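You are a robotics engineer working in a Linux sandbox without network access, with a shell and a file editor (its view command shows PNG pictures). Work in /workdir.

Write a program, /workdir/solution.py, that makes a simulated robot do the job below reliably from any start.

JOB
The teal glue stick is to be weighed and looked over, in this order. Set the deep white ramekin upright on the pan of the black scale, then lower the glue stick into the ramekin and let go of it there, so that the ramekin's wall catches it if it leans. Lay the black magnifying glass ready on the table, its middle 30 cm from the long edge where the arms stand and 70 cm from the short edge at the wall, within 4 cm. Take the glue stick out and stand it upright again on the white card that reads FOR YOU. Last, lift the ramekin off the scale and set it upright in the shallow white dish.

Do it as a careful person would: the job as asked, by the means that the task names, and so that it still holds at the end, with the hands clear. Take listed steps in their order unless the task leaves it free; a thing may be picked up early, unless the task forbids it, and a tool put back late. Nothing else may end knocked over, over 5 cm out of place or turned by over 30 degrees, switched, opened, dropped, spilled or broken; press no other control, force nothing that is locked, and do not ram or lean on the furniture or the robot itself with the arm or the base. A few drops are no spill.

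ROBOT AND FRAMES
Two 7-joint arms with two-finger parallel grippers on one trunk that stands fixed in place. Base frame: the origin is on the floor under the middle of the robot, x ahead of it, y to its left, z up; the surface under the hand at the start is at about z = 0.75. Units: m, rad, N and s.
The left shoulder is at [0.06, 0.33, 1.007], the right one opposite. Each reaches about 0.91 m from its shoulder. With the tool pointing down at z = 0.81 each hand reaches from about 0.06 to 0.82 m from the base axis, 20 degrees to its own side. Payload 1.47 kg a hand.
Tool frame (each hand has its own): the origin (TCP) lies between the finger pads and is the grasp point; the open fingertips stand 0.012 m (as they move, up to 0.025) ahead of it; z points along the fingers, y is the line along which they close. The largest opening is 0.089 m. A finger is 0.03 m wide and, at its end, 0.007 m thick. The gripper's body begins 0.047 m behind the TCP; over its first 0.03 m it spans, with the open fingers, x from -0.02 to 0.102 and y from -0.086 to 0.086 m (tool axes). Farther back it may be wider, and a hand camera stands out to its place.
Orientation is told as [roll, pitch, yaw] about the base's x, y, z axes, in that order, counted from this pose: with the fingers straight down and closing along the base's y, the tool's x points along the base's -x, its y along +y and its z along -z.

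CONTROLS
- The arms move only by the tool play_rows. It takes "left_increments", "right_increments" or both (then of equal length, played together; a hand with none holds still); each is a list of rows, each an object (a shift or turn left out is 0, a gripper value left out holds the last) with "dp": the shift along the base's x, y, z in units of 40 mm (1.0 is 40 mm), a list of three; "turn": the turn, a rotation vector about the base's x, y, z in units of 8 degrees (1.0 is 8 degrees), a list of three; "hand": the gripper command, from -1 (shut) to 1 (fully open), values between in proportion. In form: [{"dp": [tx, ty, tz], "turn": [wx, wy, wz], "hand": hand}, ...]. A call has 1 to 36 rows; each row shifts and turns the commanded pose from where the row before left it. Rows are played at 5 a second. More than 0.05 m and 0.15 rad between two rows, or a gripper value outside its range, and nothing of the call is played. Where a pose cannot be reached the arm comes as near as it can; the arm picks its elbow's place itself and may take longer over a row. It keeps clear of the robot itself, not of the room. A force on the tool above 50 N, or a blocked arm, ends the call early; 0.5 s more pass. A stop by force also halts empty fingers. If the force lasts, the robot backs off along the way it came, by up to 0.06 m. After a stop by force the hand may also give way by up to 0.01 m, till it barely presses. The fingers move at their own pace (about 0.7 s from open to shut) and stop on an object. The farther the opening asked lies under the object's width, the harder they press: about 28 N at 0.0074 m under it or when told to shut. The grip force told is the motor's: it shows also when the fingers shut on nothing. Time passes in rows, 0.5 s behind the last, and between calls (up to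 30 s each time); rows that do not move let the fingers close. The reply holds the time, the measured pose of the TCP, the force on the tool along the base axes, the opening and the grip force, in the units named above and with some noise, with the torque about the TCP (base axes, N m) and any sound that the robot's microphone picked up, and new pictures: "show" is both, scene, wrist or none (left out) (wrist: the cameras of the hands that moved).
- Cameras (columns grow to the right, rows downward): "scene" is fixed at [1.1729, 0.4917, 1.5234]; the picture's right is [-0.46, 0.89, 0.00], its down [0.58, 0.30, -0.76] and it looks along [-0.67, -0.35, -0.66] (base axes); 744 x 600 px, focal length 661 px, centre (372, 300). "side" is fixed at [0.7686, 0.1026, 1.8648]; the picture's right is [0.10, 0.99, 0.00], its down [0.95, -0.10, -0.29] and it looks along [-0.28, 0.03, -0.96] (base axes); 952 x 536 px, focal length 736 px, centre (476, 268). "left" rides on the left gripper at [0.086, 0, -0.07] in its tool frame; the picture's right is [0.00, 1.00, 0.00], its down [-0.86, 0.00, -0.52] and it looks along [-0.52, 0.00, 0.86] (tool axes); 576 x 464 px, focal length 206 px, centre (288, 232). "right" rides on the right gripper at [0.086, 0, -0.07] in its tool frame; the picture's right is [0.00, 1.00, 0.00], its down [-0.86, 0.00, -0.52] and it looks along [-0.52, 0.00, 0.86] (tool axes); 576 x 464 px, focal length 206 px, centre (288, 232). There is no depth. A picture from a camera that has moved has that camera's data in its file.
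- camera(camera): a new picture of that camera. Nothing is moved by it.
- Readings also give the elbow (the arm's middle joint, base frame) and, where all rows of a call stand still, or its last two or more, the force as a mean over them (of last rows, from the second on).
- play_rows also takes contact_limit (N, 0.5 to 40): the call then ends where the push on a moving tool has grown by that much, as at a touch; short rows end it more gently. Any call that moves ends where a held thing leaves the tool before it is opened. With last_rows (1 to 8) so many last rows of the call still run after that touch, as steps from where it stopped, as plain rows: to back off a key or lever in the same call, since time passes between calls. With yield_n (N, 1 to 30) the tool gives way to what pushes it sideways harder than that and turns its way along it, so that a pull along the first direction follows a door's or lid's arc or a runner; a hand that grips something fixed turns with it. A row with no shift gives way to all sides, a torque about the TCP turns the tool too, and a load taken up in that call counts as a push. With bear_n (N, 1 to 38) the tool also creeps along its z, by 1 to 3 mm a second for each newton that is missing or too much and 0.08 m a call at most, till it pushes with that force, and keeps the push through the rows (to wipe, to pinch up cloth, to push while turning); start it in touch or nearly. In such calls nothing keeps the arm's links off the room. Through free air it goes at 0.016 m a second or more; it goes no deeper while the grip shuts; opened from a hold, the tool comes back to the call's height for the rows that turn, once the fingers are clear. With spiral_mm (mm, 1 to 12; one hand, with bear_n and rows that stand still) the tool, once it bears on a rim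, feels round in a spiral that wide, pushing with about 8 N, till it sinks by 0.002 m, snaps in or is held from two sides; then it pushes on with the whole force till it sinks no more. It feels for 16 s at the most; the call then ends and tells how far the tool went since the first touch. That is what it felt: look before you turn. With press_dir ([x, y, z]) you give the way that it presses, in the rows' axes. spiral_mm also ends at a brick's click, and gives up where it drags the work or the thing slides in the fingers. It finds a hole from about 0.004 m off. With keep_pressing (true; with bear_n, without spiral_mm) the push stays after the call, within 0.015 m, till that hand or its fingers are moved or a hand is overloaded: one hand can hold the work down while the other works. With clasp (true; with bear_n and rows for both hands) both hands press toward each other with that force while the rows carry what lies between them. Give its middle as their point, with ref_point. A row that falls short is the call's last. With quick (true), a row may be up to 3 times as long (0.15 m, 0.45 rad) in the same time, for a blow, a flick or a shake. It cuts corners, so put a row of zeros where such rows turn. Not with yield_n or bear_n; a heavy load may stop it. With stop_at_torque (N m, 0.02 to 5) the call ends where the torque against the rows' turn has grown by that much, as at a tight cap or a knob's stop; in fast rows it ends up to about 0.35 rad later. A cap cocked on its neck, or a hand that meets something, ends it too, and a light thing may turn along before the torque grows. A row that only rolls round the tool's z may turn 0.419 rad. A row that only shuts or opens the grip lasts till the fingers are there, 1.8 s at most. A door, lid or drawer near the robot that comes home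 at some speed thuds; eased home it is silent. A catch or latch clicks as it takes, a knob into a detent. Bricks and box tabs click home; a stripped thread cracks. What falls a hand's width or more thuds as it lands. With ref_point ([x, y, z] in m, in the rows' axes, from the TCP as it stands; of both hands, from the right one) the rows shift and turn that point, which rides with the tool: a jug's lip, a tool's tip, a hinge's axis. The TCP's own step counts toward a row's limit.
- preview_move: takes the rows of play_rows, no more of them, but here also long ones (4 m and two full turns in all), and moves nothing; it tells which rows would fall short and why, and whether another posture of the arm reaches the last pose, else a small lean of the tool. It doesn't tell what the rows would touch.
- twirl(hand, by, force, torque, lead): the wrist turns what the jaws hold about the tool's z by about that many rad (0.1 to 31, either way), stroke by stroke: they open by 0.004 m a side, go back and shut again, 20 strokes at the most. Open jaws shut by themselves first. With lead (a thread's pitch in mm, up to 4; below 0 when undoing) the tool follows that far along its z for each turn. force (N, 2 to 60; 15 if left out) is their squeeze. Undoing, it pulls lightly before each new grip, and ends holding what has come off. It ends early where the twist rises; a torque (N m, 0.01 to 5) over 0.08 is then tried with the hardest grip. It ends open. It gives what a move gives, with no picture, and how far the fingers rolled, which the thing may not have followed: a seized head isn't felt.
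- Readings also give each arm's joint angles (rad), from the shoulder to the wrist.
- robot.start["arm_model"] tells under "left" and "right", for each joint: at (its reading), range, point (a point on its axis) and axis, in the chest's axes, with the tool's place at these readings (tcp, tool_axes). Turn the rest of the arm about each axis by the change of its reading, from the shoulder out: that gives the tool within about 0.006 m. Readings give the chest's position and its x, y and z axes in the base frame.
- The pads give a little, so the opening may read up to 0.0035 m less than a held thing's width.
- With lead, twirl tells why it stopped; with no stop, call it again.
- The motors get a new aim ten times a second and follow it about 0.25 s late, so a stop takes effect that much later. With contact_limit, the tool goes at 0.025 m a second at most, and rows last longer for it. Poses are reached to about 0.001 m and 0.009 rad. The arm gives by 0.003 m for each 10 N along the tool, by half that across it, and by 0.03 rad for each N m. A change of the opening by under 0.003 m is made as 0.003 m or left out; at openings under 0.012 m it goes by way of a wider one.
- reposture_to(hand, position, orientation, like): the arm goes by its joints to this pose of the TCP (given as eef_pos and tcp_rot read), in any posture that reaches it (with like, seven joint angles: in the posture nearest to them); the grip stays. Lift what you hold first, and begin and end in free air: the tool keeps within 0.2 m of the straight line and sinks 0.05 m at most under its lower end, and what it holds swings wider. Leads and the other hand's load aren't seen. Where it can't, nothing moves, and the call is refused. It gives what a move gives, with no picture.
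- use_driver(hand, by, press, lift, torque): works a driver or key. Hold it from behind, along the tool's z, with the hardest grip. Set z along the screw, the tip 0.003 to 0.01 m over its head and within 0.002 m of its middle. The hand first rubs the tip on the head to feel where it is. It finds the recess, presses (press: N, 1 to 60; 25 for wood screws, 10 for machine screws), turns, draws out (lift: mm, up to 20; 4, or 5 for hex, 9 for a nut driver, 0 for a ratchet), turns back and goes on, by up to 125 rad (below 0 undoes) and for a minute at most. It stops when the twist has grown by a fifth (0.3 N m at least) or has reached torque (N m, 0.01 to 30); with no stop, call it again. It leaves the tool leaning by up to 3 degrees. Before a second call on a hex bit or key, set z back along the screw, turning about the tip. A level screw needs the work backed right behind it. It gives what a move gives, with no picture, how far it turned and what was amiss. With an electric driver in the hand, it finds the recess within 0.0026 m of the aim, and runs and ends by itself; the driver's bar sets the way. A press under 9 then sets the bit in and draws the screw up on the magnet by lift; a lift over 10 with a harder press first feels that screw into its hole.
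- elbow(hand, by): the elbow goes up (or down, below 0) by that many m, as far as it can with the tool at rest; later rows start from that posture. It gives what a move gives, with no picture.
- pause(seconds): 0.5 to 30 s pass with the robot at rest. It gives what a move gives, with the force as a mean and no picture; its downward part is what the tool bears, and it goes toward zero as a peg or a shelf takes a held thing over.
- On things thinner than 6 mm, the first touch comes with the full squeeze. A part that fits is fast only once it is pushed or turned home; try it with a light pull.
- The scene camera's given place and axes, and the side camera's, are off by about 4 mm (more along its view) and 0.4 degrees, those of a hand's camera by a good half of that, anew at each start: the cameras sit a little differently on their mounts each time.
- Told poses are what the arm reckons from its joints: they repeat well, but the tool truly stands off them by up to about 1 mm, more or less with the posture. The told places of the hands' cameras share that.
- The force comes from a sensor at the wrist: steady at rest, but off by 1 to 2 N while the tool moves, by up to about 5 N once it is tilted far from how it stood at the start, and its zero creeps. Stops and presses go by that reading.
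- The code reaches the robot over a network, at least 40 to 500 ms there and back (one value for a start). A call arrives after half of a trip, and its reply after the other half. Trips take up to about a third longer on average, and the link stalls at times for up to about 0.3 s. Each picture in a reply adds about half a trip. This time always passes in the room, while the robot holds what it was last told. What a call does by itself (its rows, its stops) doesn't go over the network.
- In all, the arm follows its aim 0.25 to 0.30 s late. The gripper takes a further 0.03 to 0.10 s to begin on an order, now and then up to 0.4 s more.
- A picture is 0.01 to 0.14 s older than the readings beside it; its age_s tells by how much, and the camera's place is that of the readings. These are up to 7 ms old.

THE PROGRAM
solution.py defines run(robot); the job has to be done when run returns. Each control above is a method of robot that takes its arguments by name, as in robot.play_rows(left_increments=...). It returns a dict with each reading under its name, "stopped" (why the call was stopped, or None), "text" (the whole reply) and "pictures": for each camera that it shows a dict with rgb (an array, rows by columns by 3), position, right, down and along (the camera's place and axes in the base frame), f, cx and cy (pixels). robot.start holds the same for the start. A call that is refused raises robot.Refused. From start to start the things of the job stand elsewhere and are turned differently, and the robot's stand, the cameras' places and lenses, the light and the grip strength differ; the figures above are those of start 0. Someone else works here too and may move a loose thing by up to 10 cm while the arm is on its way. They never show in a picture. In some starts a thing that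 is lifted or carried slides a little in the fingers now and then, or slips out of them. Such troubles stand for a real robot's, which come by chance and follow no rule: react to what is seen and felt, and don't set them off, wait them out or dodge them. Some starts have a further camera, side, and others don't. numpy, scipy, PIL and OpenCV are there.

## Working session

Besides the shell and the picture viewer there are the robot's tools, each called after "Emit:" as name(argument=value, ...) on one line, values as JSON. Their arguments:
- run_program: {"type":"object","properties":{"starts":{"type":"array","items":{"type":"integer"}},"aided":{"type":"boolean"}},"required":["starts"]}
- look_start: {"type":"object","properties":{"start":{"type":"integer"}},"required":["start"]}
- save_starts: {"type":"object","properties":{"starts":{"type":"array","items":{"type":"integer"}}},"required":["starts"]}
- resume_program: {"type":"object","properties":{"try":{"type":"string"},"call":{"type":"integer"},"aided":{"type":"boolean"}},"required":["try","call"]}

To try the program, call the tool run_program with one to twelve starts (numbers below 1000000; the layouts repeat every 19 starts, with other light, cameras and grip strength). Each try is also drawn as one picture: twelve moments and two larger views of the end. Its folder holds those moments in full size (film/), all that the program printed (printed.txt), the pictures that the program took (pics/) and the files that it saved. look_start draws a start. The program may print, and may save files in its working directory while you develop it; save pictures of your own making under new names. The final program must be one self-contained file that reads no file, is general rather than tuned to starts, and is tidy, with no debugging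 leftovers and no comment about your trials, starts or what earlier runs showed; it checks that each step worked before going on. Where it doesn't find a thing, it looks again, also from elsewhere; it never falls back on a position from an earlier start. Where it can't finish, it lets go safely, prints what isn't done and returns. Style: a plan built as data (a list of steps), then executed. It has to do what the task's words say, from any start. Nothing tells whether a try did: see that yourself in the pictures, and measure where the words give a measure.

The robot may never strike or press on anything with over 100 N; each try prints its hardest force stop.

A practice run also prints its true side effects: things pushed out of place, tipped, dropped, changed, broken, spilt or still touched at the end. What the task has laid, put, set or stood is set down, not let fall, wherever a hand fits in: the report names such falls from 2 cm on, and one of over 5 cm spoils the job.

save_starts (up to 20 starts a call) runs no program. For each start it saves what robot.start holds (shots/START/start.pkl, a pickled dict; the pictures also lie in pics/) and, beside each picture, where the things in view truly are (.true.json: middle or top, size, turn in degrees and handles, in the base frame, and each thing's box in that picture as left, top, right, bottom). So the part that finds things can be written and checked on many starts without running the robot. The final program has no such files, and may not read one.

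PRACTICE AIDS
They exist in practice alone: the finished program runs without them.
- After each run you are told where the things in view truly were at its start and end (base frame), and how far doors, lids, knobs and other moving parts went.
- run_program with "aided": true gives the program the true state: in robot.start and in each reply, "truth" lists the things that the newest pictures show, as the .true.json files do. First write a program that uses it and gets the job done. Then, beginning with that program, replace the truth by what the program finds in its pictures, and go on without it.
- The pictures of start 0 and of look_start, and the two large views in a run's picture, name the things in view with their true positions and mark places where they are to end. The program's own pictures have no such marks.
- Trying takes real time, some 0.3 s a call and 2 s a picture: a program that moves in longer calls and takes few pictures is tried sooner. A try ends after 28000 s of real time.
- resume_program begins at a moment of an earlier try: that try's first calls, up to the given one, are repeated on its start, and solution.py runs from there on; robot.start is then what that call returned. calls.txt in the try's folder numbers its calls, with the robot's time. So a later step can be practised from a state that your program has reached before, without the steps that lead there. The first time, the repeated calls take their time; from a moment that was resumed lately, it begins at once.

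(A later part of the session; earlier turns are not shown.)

Emit:
run_program(starts=[3001,3002,3003,3004,3005,3006,3007,3008,3009,3010])

```text
start 3001: the program ran to its end; ended at 266 s after 183 calls; force stops 0; side effects: none; picture: runs/018_start3001/film.png
truly, at the start (base frame, m): bead bowl middle [0.508, 0.497, 0.773], turned -68.0 degrees; bead scale pan top [0.578, -0.01, 0.768], turned -90.0 degrees; glue stick middle [0.708, 0.104, 0.798], turned 78.0 degrees; magnifying glass middle [0.572, 0.277, 0.759], turned 118.0 degrees; craft table top [0.92, -0.01, 0.75], turned 90.0 degrees; gift card middle [0.446, -0.228, 0.751], turned -68.0 degrees; dish top [0.579, -0.246, 0.758], turned -92.0 degrees; bead scale tare button middle [0.474, -0.065, 0.769], slid to -0.0 (shut 0.0, open 0.002); bead scale middle [0.56, -0.01, 0.759], turned -90.0 degrees; bead dish middle [0.579, -0.246, 0.762], turned -92.0 degrees
truly, at the end (base frame, m): bead bowl middle [0.58, -0.245, 0.789], turned -113.0 degrees; bead scale pan top [0.578, -0.01, 0.768], turned -90.0 degrees; glue stick middle [0.447, -0.229, 0.801], turned 48.0 degrees; magnifying glass middle [0.701, 0.137, 0.759], turned -15.0 degrees; craft table top [0.92, -0.01, 0.75], turned 90.0 degrees; gift card middle [0.446, -0.228, 0.751], turned -68.0 degrees; dish top [0.58, -0.245, 0.758], turned -92.0 degrees; bead dish middle [0.58, -0.245, 0.762], turned -92.0 degrees; green travel loom middle [0.678, -0.348, 0.765], turned 178.0 degrees
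truly, parts that move: bead scale tare button slides from 0 (shut) to 2 (open) mm: -0 at the start, -0 to -0 on the way, -0 at the end; start key of the curing box slides from 0 (shut) to 2 (open) mm: -0 at the start, -0 to -0 on the way, -0 at the end; curing drawer slides from 0 (shut) to 115 (open) mm: 0 at the start, 0 to 0 on the way, 0 at the end; press lever turns from 0 (shut) to 62 (open) degrees: -0 at the start, -0 to -0 on the way, -0 at the end; press ram slides from 0 (shut) to 22 (open) mm: 0 at the start, 0 to 0 on the way, 0 at the end; sliding die slides from 0 (shut) to 100 (open) mm: 0 at the start, 0 to 0 on the way, 0 at the end; ink pad lid turns from 0 (shut) to 180 (open) degrees: 180 at the start, 180 to 180 on the way, 180 at the end; bead box lid turns from 0 (shut) to 186 (open) degrees: 186 at the start, 186 to 186 on the way, 186 at the end
The ramekin is not where it was last seen.
Done: set the ramekin on the pan of the scale
Done: lower the glue stick into the ramekin
Done: lay the magnifying glass ready
Done: stand the glue stick on the card
Done: set the ramekin in the dish
The job is done.

start 3002: the program ran to its end; ended at 252 s after 164 calls; force stops 0; side effects: none; picture: runs/018_start3002/film.png
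truly, at the start (base frame, m): bead bowl middle [0.687, 0.251, 0.773], turned -135.0 degrees; bead scale pan top [0.578, 0.04, 0.768], turned -90.0 degrees; glue stick middle [0.496, 0.212, 0.798], turned 109.0 degrees; magnifying glass middle [0.515, 0.493, 0.759], turned 52.0 degrees; craft table top [0.92, 0.04, 0.75], turned 90.0 degrees; gift card middle [0.563, -0.307, 0.751], turned 136.0 degrees; dish top [0.575, -0.134, 0.758], turned -97.0 degrees; bead scale tare button middle [0.474, -0.015, 0.769], slid to -0.0 (shut 0.0, open 0.002); bead dish middle [0.575, -0.134, 0.762], turned -97.0 degrees; bead scale middle [0.56, 0.04, 0.759], turned -90.0 degrees; rubber stamp middle [0.68, -0.19, 0.786], turned -90.0 degrees; ink pad middle [0.74, -0.09, 0.757], turned 90.0 degrees; green travel loom middle [0.678, -0.298, 0.765], turned 178.0 degrees; press lever middle [0.857, 0.47, 0.94], turned to -0.0 degrees (shut 0.0, open 62.0); start key of the curing box middle [0.755, 0.625, 0.849], slid to -0.0 (shut 0.0, open 0.002)
truly, at the end (base frame, m): bead bowl middle [0.575, -0.134, 0.789], turned 180.0 degrees; bead scale pan top [0.578, 0.04, 0.768], turned -90.0 degrees; glue stick middle [0.564, -0.307, 0.801], turned 64.0 degrees; magnifying glass middle [0.701, 0.188, 0.759], turned -30.0 degrees; craft table top [0.92, 0.04, 0.75], turned 90.0 degrees; gift card middle [0.563, -0.307, 0.751], turned 136.0 degrees; dish top [0.575, -0.134, 0.758], turned -97.0 degrees; green travel loom middle [0.678, -0.298, 0.765], turned 178.0 degrees
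truly, parts that move: bead scale tare button slides from 0 (shut) to 2 (open) mm: -0 at the start, -0 to -0 on the way, -0 at the end; press lever turns from 0 (shut) to 62 (open) degrees: -0 at the start, -0 to -0 on the way, -0 at the end; start key of the curing box slides from 0 (shut) to 2 (open) mm: -0 at the start, -0 to -0 on the way, -0 at the end; curing drawer slides from 0 (shut) to 115 (open) mm: 0 at the start, 0 to 0 on the way, 0 at the end; press ram slides from 0 (shut) to 22 (open) mm: 0 at the start, 0 to 0 on the way, 0 at the end; sliding die slides from 0 (shut) to 100 (open) mm: 0 at the start, 0 to 0 on the way, 0 at the end; bead box lid turns from 0 (shut) to 186 (open) degrees: 186 at the start, 186 to 186 on the way, 186 at the end; ink pad lid turns from 0 (shut) to 180 (open) degrees: 180 at the start, 180 to 180 on the way, 180 at the end
Done: set the ramekin on the pan of the scale
Done: lower the glue stick into the ramekin
Done: lay the magnifying glass ready
Done: stand the glue stick on the card
Done: set the ramekin in the dish
The job is done.

start 3003: the program ran to its end; ended at 258 s after 178 calls; force stops 0; side effects: none; picture: runs/018_start3003/film.png
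truly, at the start (base frame, m): bead bowl middle [0.612, 0.203, 0.773], turned -119.0 degrees; bead scale pan top [0.578, 0.04, 0.768], turned -90.0 degrees; glue stick middle [0.691, 0.317, 0.798], turned -73.0 degrees; magnifying glass middle [0.584, 0.468, 0.759], turned -117.0 degrees; craft table top [0.92, 0.04, 0.75], turned 90.0 degrees; gift card middle [0.567, -0.348, 0.751], turned 165.0 degrees; dish top [0.58, -0.161, 0.758], turned -68.0 degrees; bead scale tare button middle [0.474, -0.015, 0.769], slid to -0.0 (shut 0.0, open 0.002); bead dish middle [0.58, -0.161, 0.762], turned -68.0 degrees; bead scale middle [0.56, 0.04, 0.759], turned -90.0 degrees; rubber stamp middle [0.68, -0.19, 0.786], turned -90.0 degrees; finished badge middle [0.795, 0.36, 0.754], turned -80.0 degrees
truly, at the end (base frame, m): bead bowl middle [0.581, -0.159, 0.789], turned -149.0 degrees; bead scale pan top [0.578, 0.04, 0.768], turned -90.0 degrees; glue stick middle [0.567, -0.347, 0.801], turned -134.0 degrees; magnifying glass middle [0.7, 0.188, 0.759], turned 150.0 degrees; craft table top [0.92, 0.04, 0.75], turned 90.0 degrees; gift card middle [0.567, -0.348, 0.751], turned 165.0 degrees; dish top [0.581, -0.16, 0.758], turned -68.0 degrees; bead dish middle [0.581, -0.16, 0.762], turned -68.0 degrees; green travel loom middle [0.678, -0.298, 0.765], turned 178.0 degrees
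truly, parts that move: bead scale tare button slides from 0 (shut) to 2 (open) mm: -0 at the start, -0 to -0 on the way, -0 at the end; start key of the curing box slides from 0 (shut) to 2 (open) mm: -0 at the start, -0 to -0 on the way, -0 at the end; press lever turns from 0 (shut) to 62 (open) degrees: -0 at the start, -0 to -0 on the way, -0 at the end; curing drawer slides from 0 (shut) to 115 (open) mm: 0 at the start, 0 to 0 on the way, 0 at the end; press ram slides from 0 (shut) to 22 (open) mm: 0 at the start, 0 to 0 on the way, 0 at the end; sliding die slides from 0 (shut) to 100 (open) mm: 0 at the start, 0 to 0 on the way, 0 at the end; bead box lid turns from 0 (shut) to 186 (open) degrees: 186 at the start, 186 to 186 on the way, 186 at the end; ink pad lid turns from 0 (shut) to 180 (open) degrees: 180 at the start, 180 to 180 on the way, 180 at the end
Done: set the ramekin on the pan of the scale
Done: lower the glue stick into the ramekin
Done: lay the magnifying glass ready
Done: stand the glue stick on the card
Done: set the ramekin in the dish
The job is done.

start 3004: the program ran to its end; ended at 296 s after 163 calls; force stops 0; side effects: none; picture: runs/018_start3004/film.png
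truly, at the start (base frame, m): bead bowl middle [0.774, 0.208, 0.773], turned 36.0 degrees; bead scale pan top [0.578, -0.01, 0.768], turned -90.0 degrees; glue stick middle [0.444, 0.231, 0.798], turned 36.0 degrees; magnifying glass middle [0.592, 0.405, 0.759], turned -93.0 degrees; craft table top [0.92, -0.01, 0.75], turned 90.0 degrees; gift card middle [0.455, -0.401, 0.751], turned 158.0 degrees; dish top [0.524, -0.254, 0.758], turned 46.0 degrees; bead scale tare button middle [0.474, -0.065, 0.769], slid to -0.0 (shut 0.0, open 0.002); bead scale middle [0.56, -0.01, 0.759], turned -90.0 degrees; bead dish middle [0.524, -0.254, 0.762], turned 46.0 degrees
truly, at the end (base frame, m): bead bowl middle [0.525, -0.254, 0.789], turned 2.0 degrees; bead scale pan top [0.578, -0.01, 0.768], turned -90.0 degrees; glue stick middle [0.456, -0.402, 0.801], turned -24.0 degrees; magnifying glass middle [0.701, 0.137, 0.759], turned -29.0 degrees; craft table top [0.92, -0.01, 0.75], turned 90.0 degrees; gift card middle [0.455, -0.401, 0.751], turned 158.0 degrees; dish top [0.525, -0.254, 0.758], turned 46.0 degrees; bead dish middle [0.525, -0.254, 0.762], turned 46.0 degrees; green travel loom middle [0.678, -0.348, 0.765], turned 178.0 degrees
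truly, parts that move: bead scale tare button slides from 0 (shut) to 2 (open) mm: -0 at the start, -0 to -0 on the way, -0 at the end; start key of the curing box slides from 0 (shut) to 2 (open) mm: -0 at the start, -0 to -0 on the way, -0 at the end; curing drawer slides from 0 (shut) to 115 (open) mm: 0 at the start, 0 to 0 on the way, 0 at the end; press lever turns from 0 (shut) to 62 (open) degrees: -0 at the start, -0 to -0 on the way, -0 at the end; press ram slides from 0 (shut) to 22 (open) mm: 0 at the start, 0 to 0 on the way, 0 at the end; bead box lid turns from 0 (shut) to 186 (open) degrees: 186 at the start, 186 to 186 on the way, 186 at the end; sliding die slides from 0 (shut) to 100 (open) mm: 0 at the start, 0 to 0 on the way, 0 at the end; ink pad lid turns from 0 (shut) to 180 (open) degrees: 180 at the start, 180 to 180 on the way, 180 at the end
Done: set the ramekin on the pan of the scale
Done: lower the glue stick into the ramekin
Done: lay the magnifying glass ready
Done: stand the glue stick on the card
Done: set the ramekin in the dish
The job is done.

start 3005: the program ran to its end; ended at 227 s after 163 calls; force stops 0; side effects: none; picture: runs/018_start3005/film.png
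truly, at the start (base frame, m): bead bowl middle [0.66, 0.225, 0.773], turned 29.0 degrees; bead scale pan top [0.578, 0.04, 0.768], turned -90.0 degrees; glue stick middle [0.45, 0.2, 0.798], turned -95.0 degrees; magnifying glass middle [0.487, 0.416, 0.759], turned 108.0 degrees; craft table top [0.92, 0.04, 0.75], turned 90.0 degrees; gift card middle [0.56, -0.298, 0.751], turned -108.0 degrees; dish top [0.553, -0.153, 0.758], turned 160.0 degrees; bead scale tare button middle [0.474, -0.015, 0.769], slid to -0.0 (shut 0.0, open 0.002); bead dish middle [0.553, -0.153, 0.762], turned 160.0 degrees; bead scale middle [0.56, 0.04, 0.759], turned -90.0 degrees; rubber stamp middle [0.68, -0.19, 0.786], turned -90.0 degrees
truly, at the end (base frame, m): bead bowl middle [0.553, -0.152, 0.789], turned 13.0 degrees; bead scale pan top [0.578, 0.04, 0.768], turned -90.0 degrees; glue stick middle [0.561, -0.298, 0.801], turned -140.0 degrees; magnifying glass middle [0.7, 0.186, 0.759], turned 135.0 degrees; craft table top [0.92, 0.04, 0.75], turned 90.0 degrees; gift card middle [0.56, -0.298, 0.751], turned -108.0 degrees; dish top [0.553, -0.152, 0.758], turned 160.0 degrees; bead dish middle [0.553, -0.152, 0.762], turned 160.0 degrees; green travel loom middle [0.678, -0.298, 0.765], turned 178.0 degrees
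truly, parts that move: bead scale tare button slides from 0 (shut) to 2 (open) mm: -0 at the start, -0 to -0 on the way, -0 at the end; start key of the curing box slides from 0 (shut) to 2 (open) mm: -0 at the start, -0 to -0 on the way, -0 at the end; press lever turns from 0 (shut) to 62 (open) degrees: -0 at the start, -0 to -0 on the way, -0 at the end; curing drawer slides from 0 (shut) to 115 (open) mm: 0 at the start, 0 to 0 on the way, 0 at the end; press ram slides from 0 (shut) to 22 (open) mm: 0 at the start, 0 to 0 on the way, 0 at the end; sliding die slides from 0 (shut) to 100 (open) mm: 0 at the start, 0 to 0 on the way, 0 at the end; bead box lid turns from 0 (shut) to 186 (open) degrees: 186 at the start, 186 to 186 on the way, 186 at the end; ink pad lid turns from 0 (shut) to 180 (open) degrees: 180 at the start, 180 to 180 on the way, 180 at the end
Done: set the ramekin on the pan of the scale
Done: lower the glue stick into the ramekin
Done: lay the magnifying glass ready
Done: stand the glue stick on the card
Done: set the ramekin in the dish
The job is done.

start 3006: the program ran to its end; ended at 261 s after 186 calls; force stops 0; side effects: none; picture: runs/018_start3006/film.png
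truly, at the start (base frame, m): bead bowl middle [0.705, 0.23, 0.773], turned 19.0 degrees; bead scale pan top [0.578, -0.06, 0.768], turned -90.0 degrees; glue stick middle [0.69, 0.092, 0.798], turned 12.0 degrees; magnifying glass middle [0.46, 0.189, 0.759], turned 110.0 degrees; craft table top [0.92, -0.06, 0.75], turned 90.0 degrees; gift card middle [0.5, -0.367, 0.751], turned 163.0 degrees; dish top [0.593, -0.227, 0.758], turned 178.0 degrees; bead scale tare button middle [0.474, -0.115, 0.769], slid to -0.0 (shut 0.0, open 0.002); bead scale middle [0.56, -0.06, 0.759], turned -90.0 degrees; bead dish middle [0.593, -0.227, 0.762], turned 178.0 degrees
truly, at the end (base frame, m): bead bowl middle [0.594, -0.226, 0.789], turned -22.0 degrees; bead scale pan top [0.578, -0.06, 0.768], turned -90.0 degrees; glue stick middle [0.5, -0.368, 0.801], turned -33.0 degrees; magnifying glass middle [0.699, 0.091, 0.759], turned 151.0 degrees; craft table top [0.92, -0.06, 0.75], turned 90.0 degrees; gift card middle [0.5, -0.367, 0.751], turned 163.0 degrees; dish top [0.594, -0.227, 0.758], turned 177.0 degrees; bead dish middle [0.594, -0.227, 0.762], turned 177.0 degrees; bead scale tare button middle [0.474, -0.115, 0.769], slid to -0.0 (shut 0.0, open 0.002); green travel loom middle [0.678, -0.398, 0.765], turned 178.0 degrees; rubber stamp middle [0.68, -0.29, 0.786], turned -90.0 degrees; start key of the curing box middle [0.755, 0.525, 0.849], slid to -0.0 (shut 0.0, open 0.002)
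truly, parts that move: bead scale tare button slides from 0 (shut) to 2 (open) mm: -0 at the start, -0 to -0 on the way, -0 at the end; start key of the curing box slides from 0 (shut) to 2 (open) mm: -0 at the start, -0 to -0 on the way, -0 at the end; curing drawer slides from 0 (shut) to 115 (open) mm: 0 at the start, 0 to 0 on the way, 0 at the end; press lever turns from 0 (shut) to 62 (open) degrees: -0 at the start, -0 to -0 on the way, -0 at the end; press ram slides from 0 (shut) to 22 (open) mm: 0 at the start, 0 to 0 on the way, 0 at the end; sliding die slides from 0 (shut) to 100 (open) mm: 0 at the start, 0 to 0 on the way, 0 at the end; ink pad lid turns from 0 (shut) to 180 (open) degrees: 180 at the start, 180 to 180 on the way, 180 at the end; bead box lid turns from 0 (shut) to 186 (open) degrees: 186 at the start, 186 to 186 on the way, 186 at the end
Done: set the ramekin on the pan of the scale
Done: lower the glue stick into the ramekin
The magnifying glass slipped out of the fingers.
Done: lay the magnifying glass ready
Done: stand the glue stick on the card
Done: set the ramekin in the dish
The job is done.

start 3007: the program ran to its end; ended at 229 s after 162 calls; force stops 0; side effects: none; picture: runs/018_start3007/film.png
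truly, at the start (base frame, m): bead bowl middle [0.444, 0.254, 0.773], turned 90.0 degrees; bead scale pan top [0.578, -0.06, 0.768], turned -90.0 degrees; glue stick middle [0.683, 0.164, 0.798], turned 127.0 degrees; magnifying glass middle [0.443, 0.463, 0.759], turned -91.0 degrees; craft table top [0.92, -0.06, 0.75], turned 90.0 degrees; gift card middle [0.47, -0.27, 0.751], turned 90.0 degrees; dish top [0.568, -0.288, 0.758], turned -176.0 degrees; bead scale tare button middle [0.474, -0.115, 0.769], slid to -0.0 (shut 0.0, open 0.002); bead scale middle [0.56, -0.06, 0.759], turned -90.0 degrees; bead dish middle [0.568, -0.288, 0.762], turned -176.0 degrees; start key of the curing box middle [0.755, 0.525, 0.849], slid to -0.0 (shut 0.0, open 0.002); press lever middle [0.857, 0.37, 0.94], turned to -0.0 degrees (shut 0.0, open 62.0)
truly, at the end (base frame, m): bead bowl middle [0.567, -0.288, 0.789], turned 85.0 degrees; bead scale pan top [0.578, -0.06, 0.768], turned -90.0 degrees; glue stick middle [0.47, -0.271, 0.801], turned 98.0 degrees; magnifying glass middle [0.704, 0.088, 0.759], turned -14.0 degrees; craft table top [0.92, -0.06, 0.75], turned 90.0 degrees; gift card middle [0.47, -0.27, 0.751], turned 90.0 degrees; dish top [0.567, -0.288, 0.758], turned -177.0 degrees; bead dish middle [0.567, -0.288, 0.762], turned -177.0 degrees; bead scale tare button middle [0.474, -0.115, 0.769], slid to -0.0 (shut 0.0, open 0.002); green travel loom middle [0.678, -0.398, 0.765], turned 178.0 degrees; rubber stamp middle [0.68, -0.29, 0.786], turned -90.0 degrees; start key of the curing box middle [0.755, 0.525, 0.849], slid to -0.0 (shut 0.0, open 0.002)
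truly, parts that move: bead scale tare button slides from 0 (shut) to 2 (open) mm: -0 at the start, -0 to -0 on the way, -0 at the end; start key of the curing box slides from 0 (shut) to 2 (open) mm: -0 at the start, -0 to -0 on the way, -0 at the end; press lever turns from 0 (shut) to 62 (open) degrees: -0 at the start, -0 to -0 on the way, -0 at the end; curing drawer slides from 0 (shut) to 115 (open) mm: 0 at the start, 0 to 0 on the way, 0 at the end; ink pad lid turns from 0 (shut) to 180 (open) degrees: 180 at the start, 180 to 180 on the way, 180 at the end; bead box lid turns from 0 (shut) to 186 (open) degrees: 186 at the start, 186 to 186 on the way, 186 at the end; press ram slides from 0 (shut) to 22 (open) mm: 0 at the start, 0 to 0 on the way, 0 at the end; sliding die slides from 0 (shut) to 100 (open) mm: 0 at the start, 0 to 0 on the way, 0 at the end
Done: set the ramekin on the pan of the scale
Done: lower the glue stick into the ramekin
Done: lay the magnifying glass ready
Done: stand the glue stick on the card
Done: set the ramekin in the dish
The job is done.

start 3008: the program ran to its end; ended at 260 s after 163 calls; force stops 0; side effects: none; picture: runs/018_start3008/film.png
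truly, at the start (base frame, m): bead bowl middle [0.729, 0.148, 0.773], turned 42.0 degrees; bead scale pan top [0.578, -0.06, 0.768], turned -90.0 degrees; glue stick middle [0.622, 0.114, 0.798], turned 67.0 degrees; magnifying glass middle [0.493, 0.296, 0.759], turned -57.0 degrees; craft table top [0.92, -0.06, 0.75], turned 90.0 degrees; gift card middle [0.492, -0.392, 0.751], turned 95.0 degrees; dish top [0.573, -0.252, 0.758], turned 2.0 degrees; bead scale tare button middle [0.474, -0.115, 0.769], slid to -0.0 (shut 0.0, open 0.002); bead dish middle [0.573, -0.252, 0.762], turned 2.0 degrees; bead scale middle [0.56, -0.06, 0.759], turned -90.0 degrees; rubber stamp middle [0.68, -0.29, 0.786], turned -90.0 degrees; ink pad middle [0.74, -0.19, 0.757], turned 90.0 degrees; green travel loom middle [0.678, -0.398, 0.765], turned 178.0 degrees
truly, at the end (base frame, m): bead bowl middle [0.574, -0.251, 0.789], turned 26.0 degrees; bead scale pan top [0.578, -0.06, 0.768], turned -90.0 degrees; glue stick middle [0.492, -0.392, 0.801], turned 22.0 degrees; magnifying glass middle [0.705, 0.089, 0.759], turned -30.0 degrees; craft table top [0.92, -0.06, 0.75], turned 90.0 degrees; gift card middle [0.492, -0.392, 0.751], turned 95.0 degrees; dish top [0.574, -0.252, 0.758], turned 2.0 degrees; bead dish middle [0.574, -0.252, 0.762], turned 2.0 degrees; bead scale tare button middle [0.474, -0.115, 0.769], slid to -0.0 (shut 0.0, open 0.002); green travel loom middle [0.678, -0.398, 0.765], turned 178.0 degrees; rubber stamp middle [0.68, -0.29, 0.786], turned -90.0 degrees; start key of the curing box middle [0.755, 0.525, 0.849], slid to -0.0 (shut 0.0, open 0.002)
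truly, parts that move: bead scale tare button slides from 0 (shut) to 2 (open) mm: -0 at the start, -0 to -0 on the way, -0 at the end; start key of the curing box slides from 0 (shut) to 2 (open) mm: -0 at the start, -0 to -0 on the way, -0 at the end; curing drawer slides from 0 (shut) to 115 (open) mm: 0 at the start, 0 to 0 on the way, 0 at the end; press lever turns from 0 (shut) to 62 (open) degrees: -0 at the start, -0 to -0 on the way, -0 at the end; press ram slides from 0 (shut) to 22 (open) mm: 0 at the start, 0 to 0 on the way, 0 at the end; sliding die slides from 0 (shut) to 100 (open) mm: 0 at the start, 0 to 0 on the way, 0 at the end; bead box lid turns from 0 (shut) to 186 (open) degrees: 186 at the start, 186 to 186 on the way, 186 at the end; ink pad lid turns from 0 (shut) to 180 (open) degrees: 180 at the start, 180 to 180 on the way, 180 at the end
Done: set the ramekin on the pan of the scale
Done: lower the glue stick into the ramekin
Done: lay the magnifying glass ready
Done: stand the glue stick on the card
Done: set the ramekin in the dish
The job is done.

start 3009: the program ran to its end; ended at 265 s after 171 calls; force stops 0; side effects: none; picture: runs/018_start3009/film.png
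truly, at the start (base frame, m): bead bowl middle [0.445, 0.251, 0.773], turned 12.0 degrees; bead scale pan top [0.578, -0.01, 0.768], turned -90.0 degrees; glue stick middle [0.702, -0.036, 0.798], turned 90.0 degrees; magnifying glass middle [0.546, 0.479, 0.759], turned -32.0 degrees; craft table top [0.92, -0.01, 0.75], turned 90.0 degrees; gift card middle [0.454, -0.343, 0.751], turned -23.0 degrees; dish top [0.59, -0.19, 0.758], turned 90.0 degrees; bead scale tare button middle [0.474, -0.065, 0.769], slid to -0.0 (shut 0.0, open 0.002); bead scale middle [0.56, -0.01, 0.759], turned -90.0 degrees; bead dish middle [0.59, -0.19, 0.762], turned 90.0 degrees; rubber stamp middle [0.68, -0.24, 0.786], turned -90.0 degrees; ink pad middle [0.74, -0.14, 0.757], turned 90.0 degrees; green travel loom middle [0.678, -0.348, 0.765], turned 178.0 degrees
truly, at the end (base frame, m): bead bowl middle [0.591, -0.189, 0.789], turned -33.0 degrees; bead scale pan top [0.578, -0.01, 0.768], turned -90.0 degrees; glue stick middle [0.455, -0.343, 0.801], turned 75.0 degrees; magnifying glass middle [0.702, 0.137, 0.759], turned -15.0 degrees; craft table top [0.92, -0.01, 0.75], turned 90.0 degrees; gift card middle [0.454, -0.343, 0.751], turned -23.0 degrees; dish top [0.591, -0.189, 0.758], turned 90.0 degrees; bead dish middle [0.591, -0.189, 0.762], turned 90.0 degrees; green travel loom middle [0.678, -0.348, 0.765], turned 178.0 degrees
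truly, parts that move: bead scale tare button slides from 0 (shut) to 2 (open) mm: -0 at the start, -0 to -0 on the way, -0 at the end; start key of the curing box slides from 0 (shut) to 2 (open) mm: -0 at the start, -0 to -0 on the way, -0 at the end; curing drawer slides from 0 (shut) to 115 (open) mm: 0 at the start, 0 to 0 on the way, 0 at the end; press lever turns from 0 (shut) to 62 (open) degrees: -0 at the start, -0 to -0 on the way, -0 at the end; press ram slides from 0 (shut) to 22 (open) mm: 0 at the start, 0 to 0 on the way, 0 at the end; ink pad lid turns from 0 (shut) to 180 (open) degrees: 180 at the start, 180 to 180 on the way, 180 at the end; bead box lid turns from 0 (shut) to 186 (open) degrees: 186 at the start, 186 to 186 on the way, 186 at the end; sliding die slides from 0 (shut) to 100 (open) mm: 0 at the start, 0 to 0 on the way, 0 at the end
Done: set the ramekin on the pan of the scale
Done: lower the glue stick into the ramekin
Done: lay the magnifying glass ready
Done: stand the glue stick on the card
Done: set the ramekin in the dish
The job is done.

start 3010: the program ran to its end; ended at 242 s after 163 calls; force stops 0; side effects: none; picture: runs/018_start3010/film.png
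truly, at the start (base frame, m): bead bowl middle [0.521, 0.533, 0.773], turned 147.0 degrees; bead scale pan top [0.528, 0.04, 0.768], turned -90.0 degrees; glue stick middle [0.599, 0.178, 0.798], turned -109.0 degrees; magnifying glass middle [0.546, 0.27, 0.759], turned 6.0 degrees; craft table top [0.87, 0.04, 0.75], turned 90.0 degrees; gift card middle [0.429, -0.296, 0.751], turned 98.0 degrees; dish top [0.456, -0.132, 0.758], turned 7.0 degrees; bead scale tare button middle [0.424, -0.015, 0.769], slid to -0.0 (shut 0.0, open 0.002); bead dish middle [0.456, -0.132, 0.762], turned 7.0 degrees; bead scale middle [0.51, 0.04, 0.759], turned -90.0 degrees; start key of the curing box middle [0.705, 0.625, 0.849], slid to -0.0 (shut 0.0, open 0.002); press lever middle [0.807, 0.47, 0.94], turned to -0.0 degrees (shut 0.0, open 62.0); rubber stamp middle [0.63, -0.19, 0.786], turned -90.0 degrees; ink pad middle [0.69, -0.09, 0.757], turned 90.0 degrees; press ram middle [0.82, 0.47, 0.838], slid to 0.0 (shut 0.0, open 0.022); finished badge middle [0.745, 0.36, 0.754], turned -80.0 degrees
truly, at the end (base frame, m): bead bowl middle [0.457, -0.131, 0.789], turned 88.0 degrees; bead scale pan top [0.528, 0.04, 0.768], turned -90.0 degrees; glue stick middle [0.429, -0.296, 0.801], turned -156.0 degrees; magnifying glass middle [0.653, 0.188, 0.759], turned -30.0 degrees; craft table top [0.87, 0.04, 0.75], turned 90.0 degrees; gift card middle [0.429, -0.296, 0.751], turned 98.0 degrees; dish top [0.457, -0.131, 0.758], turned 7.0 degrees; green travel loom middle [0.628, -0.298, 0.765], turned 178.0 degrees; bead dish middle [0.457, -0.131, 0.762], turned 7.0 degrees; box lid middle [0.66, -0.55, 0.782], turned 90.0 degrees; start key of the curing box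 middle [0.705, 0.625, 0.849], slid to -0.0 (shut 0.0, open 0.002); wired bead bangle middle [0.69, -0.395, 0.757], turned 130.0 degrees
truly, parts that move: bead scale tare button slides from 0 (shut) to 2 (open) mm: -0 at the start, -0 to -0 on the way, -0 at the end; start key of the curing box slides from 0 (shut) to 2 (open) mm: -0 at the start, -0 to -0 on the way, -0 at the end; press lever turns from 0 (shut) to 62 (open) degrees: -0 at the start, -0 to -0 on the way, -0 at the end; press ram slides from 0 (shut) to 22 (open) mm: 0 at the start, 0 to 0 on the way, 0 at the end; curing drawer slides from 0 (shut) to 115 (open) mm: 0 at the start, 0 to 0 on the way, 0 at the end; sliding die slides from 0 (shut) to 100 (open) mm: 0 at the start, 0 to 0 on the way, 0 at the end; ink pad lid turns from 0 (shut) to 180 (open) degrees: 180 at the start, 180 to 180 on the way, 180 at the end; bead box lid turns from 0 (shut) to 186 (open) degrees: 186 at the start, 186 to 186 on the way, 186 at the end
Done: set the ramekin on the pan of the scale
Done: lower the glue stick into the ramekin
Done: lay the magnifying glass ready
Done: stand the glue stick on the card
Done: set the ramekin in the dish
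The job is done.
```

```bash
cd /workdir/runs/018_start3006; ls; sed -n '76,112p' calls.txt | cut -c1-230
```

```text
calls.txt
film
film.png
pics
printed.txt
solution.py
76 137.3 s pause
77 139.1 s play_rows
78 140.3 s pause
79 140.4 s camera
80 140.6 s camera
81 140.9 s camera
82 141.1 s camera
83 142.2 s preview_move
84 143.4 s play_rows
85 144.7 s play_rows
86 145.8 s pause
87 145.9 s camera
88 147.3 s play_rows
89 148.5 s pause
90 148.6 s camera
91 152.0 s play_rows
92 153.1 s pause
93 153.3 s camera
94 154.7 s play_rows
95 154.9 s preview_move
96 156.3 s play_rows
97 158.8 s play_rows
98 159.9 s pause
99 160.1 s camera
100 160.6 s preview_move
101 163.1 s play_rows
102 166.0 s play_rows
103 167.2 s play_rows
104 168.2 s play_rows
105 170.1 s play_rows
106 171.2 s pause
107 171.3 s camera
108 173.5 s play_rows
109 179.1 s play_rows
110 179.3 s preview_move
111 182.7 s play_rows
112 183.9 s play_rows
```

```bash
cd /workdir; cat > solution.py <<'E'
import sys; sys.path.insert(0,'/workdir/dev')
import harness
def run(robot):
    harness.run(robot)
E
```

```text
(no output)
```

Emit:
run_program(starts=[3006], aided=true)

```text
start 3006: the program ran to its end; ended at 286 s after 214 calls; force stops 0; side effects: none; picture: runs/019_start3006/film.png
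truly, at the start (base frame, m): bead bowl middle [0.705, 0.23, 0.773], turned 19.0 degrees; bead scale pan top [0.578, -0.06, 0.768], turned -90.0 degrees; glue stick middle [0.69, 0.092, 0.798], turned 12.0 degrees; magnifying glass middle [0.46, 0.189, 0.759], turned 110.0 degrees; craft table top [0.92, -0.06, 0.75], turned 90.0 degrees; gift card middle [0.5, -0.367, 0.751], turned 163.0 degrees; dish top [0.593, -0.227, 0.758], turned 178.0 degrees; bead scale tare button middle [0.474, -0.115, 0.769], slid to -0.0 (shut 0.0, open 0.002); bead scale middle [0.56, -0.06, 0.759], turned -90.0 degrees; bead dish middle [0.593, -0.227, 0.762], turned 178.0 degrees
truly, at the end (base frame, m): bead bowl middle [0.595, -0.226, 0.789], turned -9.0 degrees; bead scale pan top [0.578, -0.06, 0.768], turned -90.0 degrees; glue stick middle [0.5, -0.369, 0.801], turned -33.0 degrees; magnifying glass middle [0.701, 0.093, 0.759], turned 134.0 degrees; craft table top [0.92, -0.06, 0.75], turned 90.0 degrees; gift card middle [0.5, -0.367, 0.751], turned 163.0 degrees; dish top [0.595, -0.226, 0.758], turned 178.0 degrees; bead dish middle [0.595, -0.226, 0.762], turned 178.0 degrees; bead scale tare button middle [0.474, -0.115, 0.769], slid to -0.0 (shut 0.0, open 0.002); green travel loom middle [0.678, -0.398, 0.765], turned 178.0 degrees; rubber stamp middle [0.68, -0.29, 0.786], turned -90.0 degrees
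truly, parts that move: bead scale tare button slides from 0 (shut) to 2 (open) mm: -0 at the start, -0 to -0 on the way, -0 at the end; start key of the curing box slides from 0 (shut) to 2 (open) mm: -0 at the start, -0 to -0 on the way, -0 at the end; curing drawer slides from 0 (shut) to 115 (open) mm: 0 at the start, 0 to 0 on the way, 0 at the end; press lever turns from 0 (shut) to 62 (open) degrees: -0 at the start, -0 to -0 on the way, -0 at the end; press ram slides from 0 (shut) to 22 (open) mm: 0 at the start, 0 to 0 on the way, 0 at the end; sliding die slides from 0 (shut) to 100 (open) mm: 0 at the start, 0 to 0 on the way, 0 at the end; ink pad lid turns from 0 (shut) to 180 (open) degrees: 180 at the start, 180 to 180 on the way, 180 at the end; bead box lid turns from 0 (shut) to 186 (open) degrees: 186 at the start, 186 to 186 on the way, 186 at the end
[142] The magnifying glass slipped out of the fingers.
[167] The magnifying glass slipped out of the fingers.
[285] The job is done.
```

```bash
cd /workdir; cp dev/prog.py solution.py; sed -n '/GRASP lay the magnifying/,/Done: lay/p' runs/019_start3006/trace.txt | sed 's/q \[[^]]*\]//' | cut -c1-150 | head -40
```

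```text
[116|65] GRASP lay the magnifying glass ready False ('left', array([ 0.465,  0.175,  0.778, -0.858,  0.   ,  0.   ])) 0.1s
[122|66]  rows left 11 [0.465 0.175 0.858] w 0.0464 F [0.1, 0.0, -0.2]  
[122|67]  rows left 1 [0.465 0.174 0.858] w 0.0464 F [0.0, 0.1, -0.5]  
[124|69] confirm magnifying glass True [0.461 0.189 0.75 ] q0.70 s0.89 d1.4 err [1. 0. 0.] lean 0/0
[125|70]  rows left 3 [0.465 0.177 0.828] w 0.0464 F [-0.1, 0.0, -0.2]  
[126|72] confirm magnifying glass True [0.461 0.19  0.75 ] q0.69 s0.80 d1.3 err [1. 1. 0.] lean 0/0
[130|73]  rows left 13 [0.465 0.177 0.777] w 0.0464 F [-0.2, 0.3, -0.3]  
[131|75] confirm magnifying glass True [0.46 0.19 0.75] q0.62 s0.76 d1.0 err [-0.  1.  0.] lean 0/0
[133|76]  rows left 1 [0.465 0.177 0.777] w 0.0196 F [0.0, -0.1, 0.2]  
[133|77] landing lay the magnifying glass ready False [ 0.71   0.083  0.777 -0.427  0.    -0.001] 0.0s
[134|78]  rows left 4 [0.466 0.177 0.813] w 0.0196 F [-0.1, -0.1, -1.5]  
[136|79]  rows left 17 [0.596 0.168 0.813] w 0.0 F [0.0, -0.1, -0.7]  stopped in row 8 (left hand): the held thing 
[142|82]  rows left 6 [0.596 0.169 0.893] w 0.0 F [-0.3, -0.1, -0.5]  
[142|82] >> The magnifying glass slipped out of the fingers.
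[143|87] SEARCH magnifying glass (0.15,) True [0.557 0.185 0.75 ] q0.68 s0.76 d1.7 err [ 1. -0.  0.] lean 0/0 0.6s
[143|88] GRASP lay the magnifying glass ready False ('left', array([ 0.564,  0.174,  0.778, -0.69 ,  0.   ,  0.   ])) 0.1s
[146|89]  rows left 2 [0.564 0.174 0.859] w 0.0 F [-0.1, 0.0, -0.3]  
[147|90]  rows left 1 [0.564 0.174 0.859] w 0.0461 F [-0.2, 0.1, -0.5]  
[148|92] confirm magnifying glass True [0.557 0.185 0.75 ] q0.70 s0.91 d1.4 err [ 1. -0.  0.] lean 0/0
[150|93]  rows left 3 [0.565 0.175 0.828] w 0.0461 F [-0.1, 0.0, -0.6]  
[151|95] confirm magnifying glass True [0.557 0.185 0.75 ] q0.71 s0.78 d1.3 err [ 1. -0.  0.] lean 0/0
[155|96]  rows left 13 [0.565 0.173 0.777] w 0.0461 F [-0.2, 0.4, -0.3]  
[156|98] confirm magnifying glass True [0.556 0.185 0.75 ] q0.61 s0.76 d1.0 err [0. 0. 0.] lean 0/0
[157|99]  rows left 1 [0.565 0.173 0.777] w 0.0201 F [-0.2, 0.3, -0.4]  
[157|100] landing lay the magnifying glass ready False [ 0.708  0.079  0.777 -0.675  0.002 -0.005] 0.0s
[159|101]  rows left 4 [0.565 0.173 0.812] w 0.0201 F [-0.2, 0.3, -1.6]  
[161|102]  rows left 11 [0.689 0.108 0.821] w 0.0 F [-0.4, 0.1, -0.6]  stopped in row 9 (left hand): the held thing 
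[167|105]  rows left 6 [0.689 0.108 0.901] w 0.0 F [-0.2, 0.1, -0.9]  
[167|105] >> The magnifying glass slipped out of the fingers.
[168|110] SEARCH magnifying glass (0.15,) True [0.662 0.141 0.75 ] q0.72 s0.82 d1.8 err [1. 0. 0.] lean 0/0 0.9s
[168|111] GRASP lay the magnifying glass ready False ('left', array([ 0.67 ,  0.131,  0.778, -0.671,  0.   ,  0.   ])) 0.1s
[171|112]  rows left 2 [0.67  0.131 0.859] w 0.0 F [-0.2, -0.2, -0.1]  
[172|113]  rows left 1 [0.669 0.131 0.858] w 0.0464 F [-0.1, 0.5, -0.7]  
[173|115] confirm magnifying glass True [0.662 0.142 0.75 ] q0.72 s0.89 d1.4 err [1. 1. 0.] lean 0/0
[175|116]  rows left 3 [0.67  0.132 0.828] w 0.0464 F [-0.2, 0.5, -0.7]  
[176|118] confirm magnifying glass True [0.662 0.141 0.75 ] q0.72 s0.80 d1.3 err [1. 0. 0.] lean 0/0
[180|119]  rows left 13 [0.669 0.129 0.777] w 0.0464 F [-0.5, 0.2, -0.1]  
[181|121] confirm magnifying glass True [0.662 0.142 0.75 ] q0.63 s0.76 d1.0 err [1. 1. 0.] lean 0/0
[182|122]  rows left 1 [0.669 0.129 0.777] w 0.0196 F [-0.6, 0.3, -0.1]  
[182|123] landing lay the magnifying glass ready False [ 0.71   0.082  0.777 -0.424  0.    -0.002] 0.0s
```

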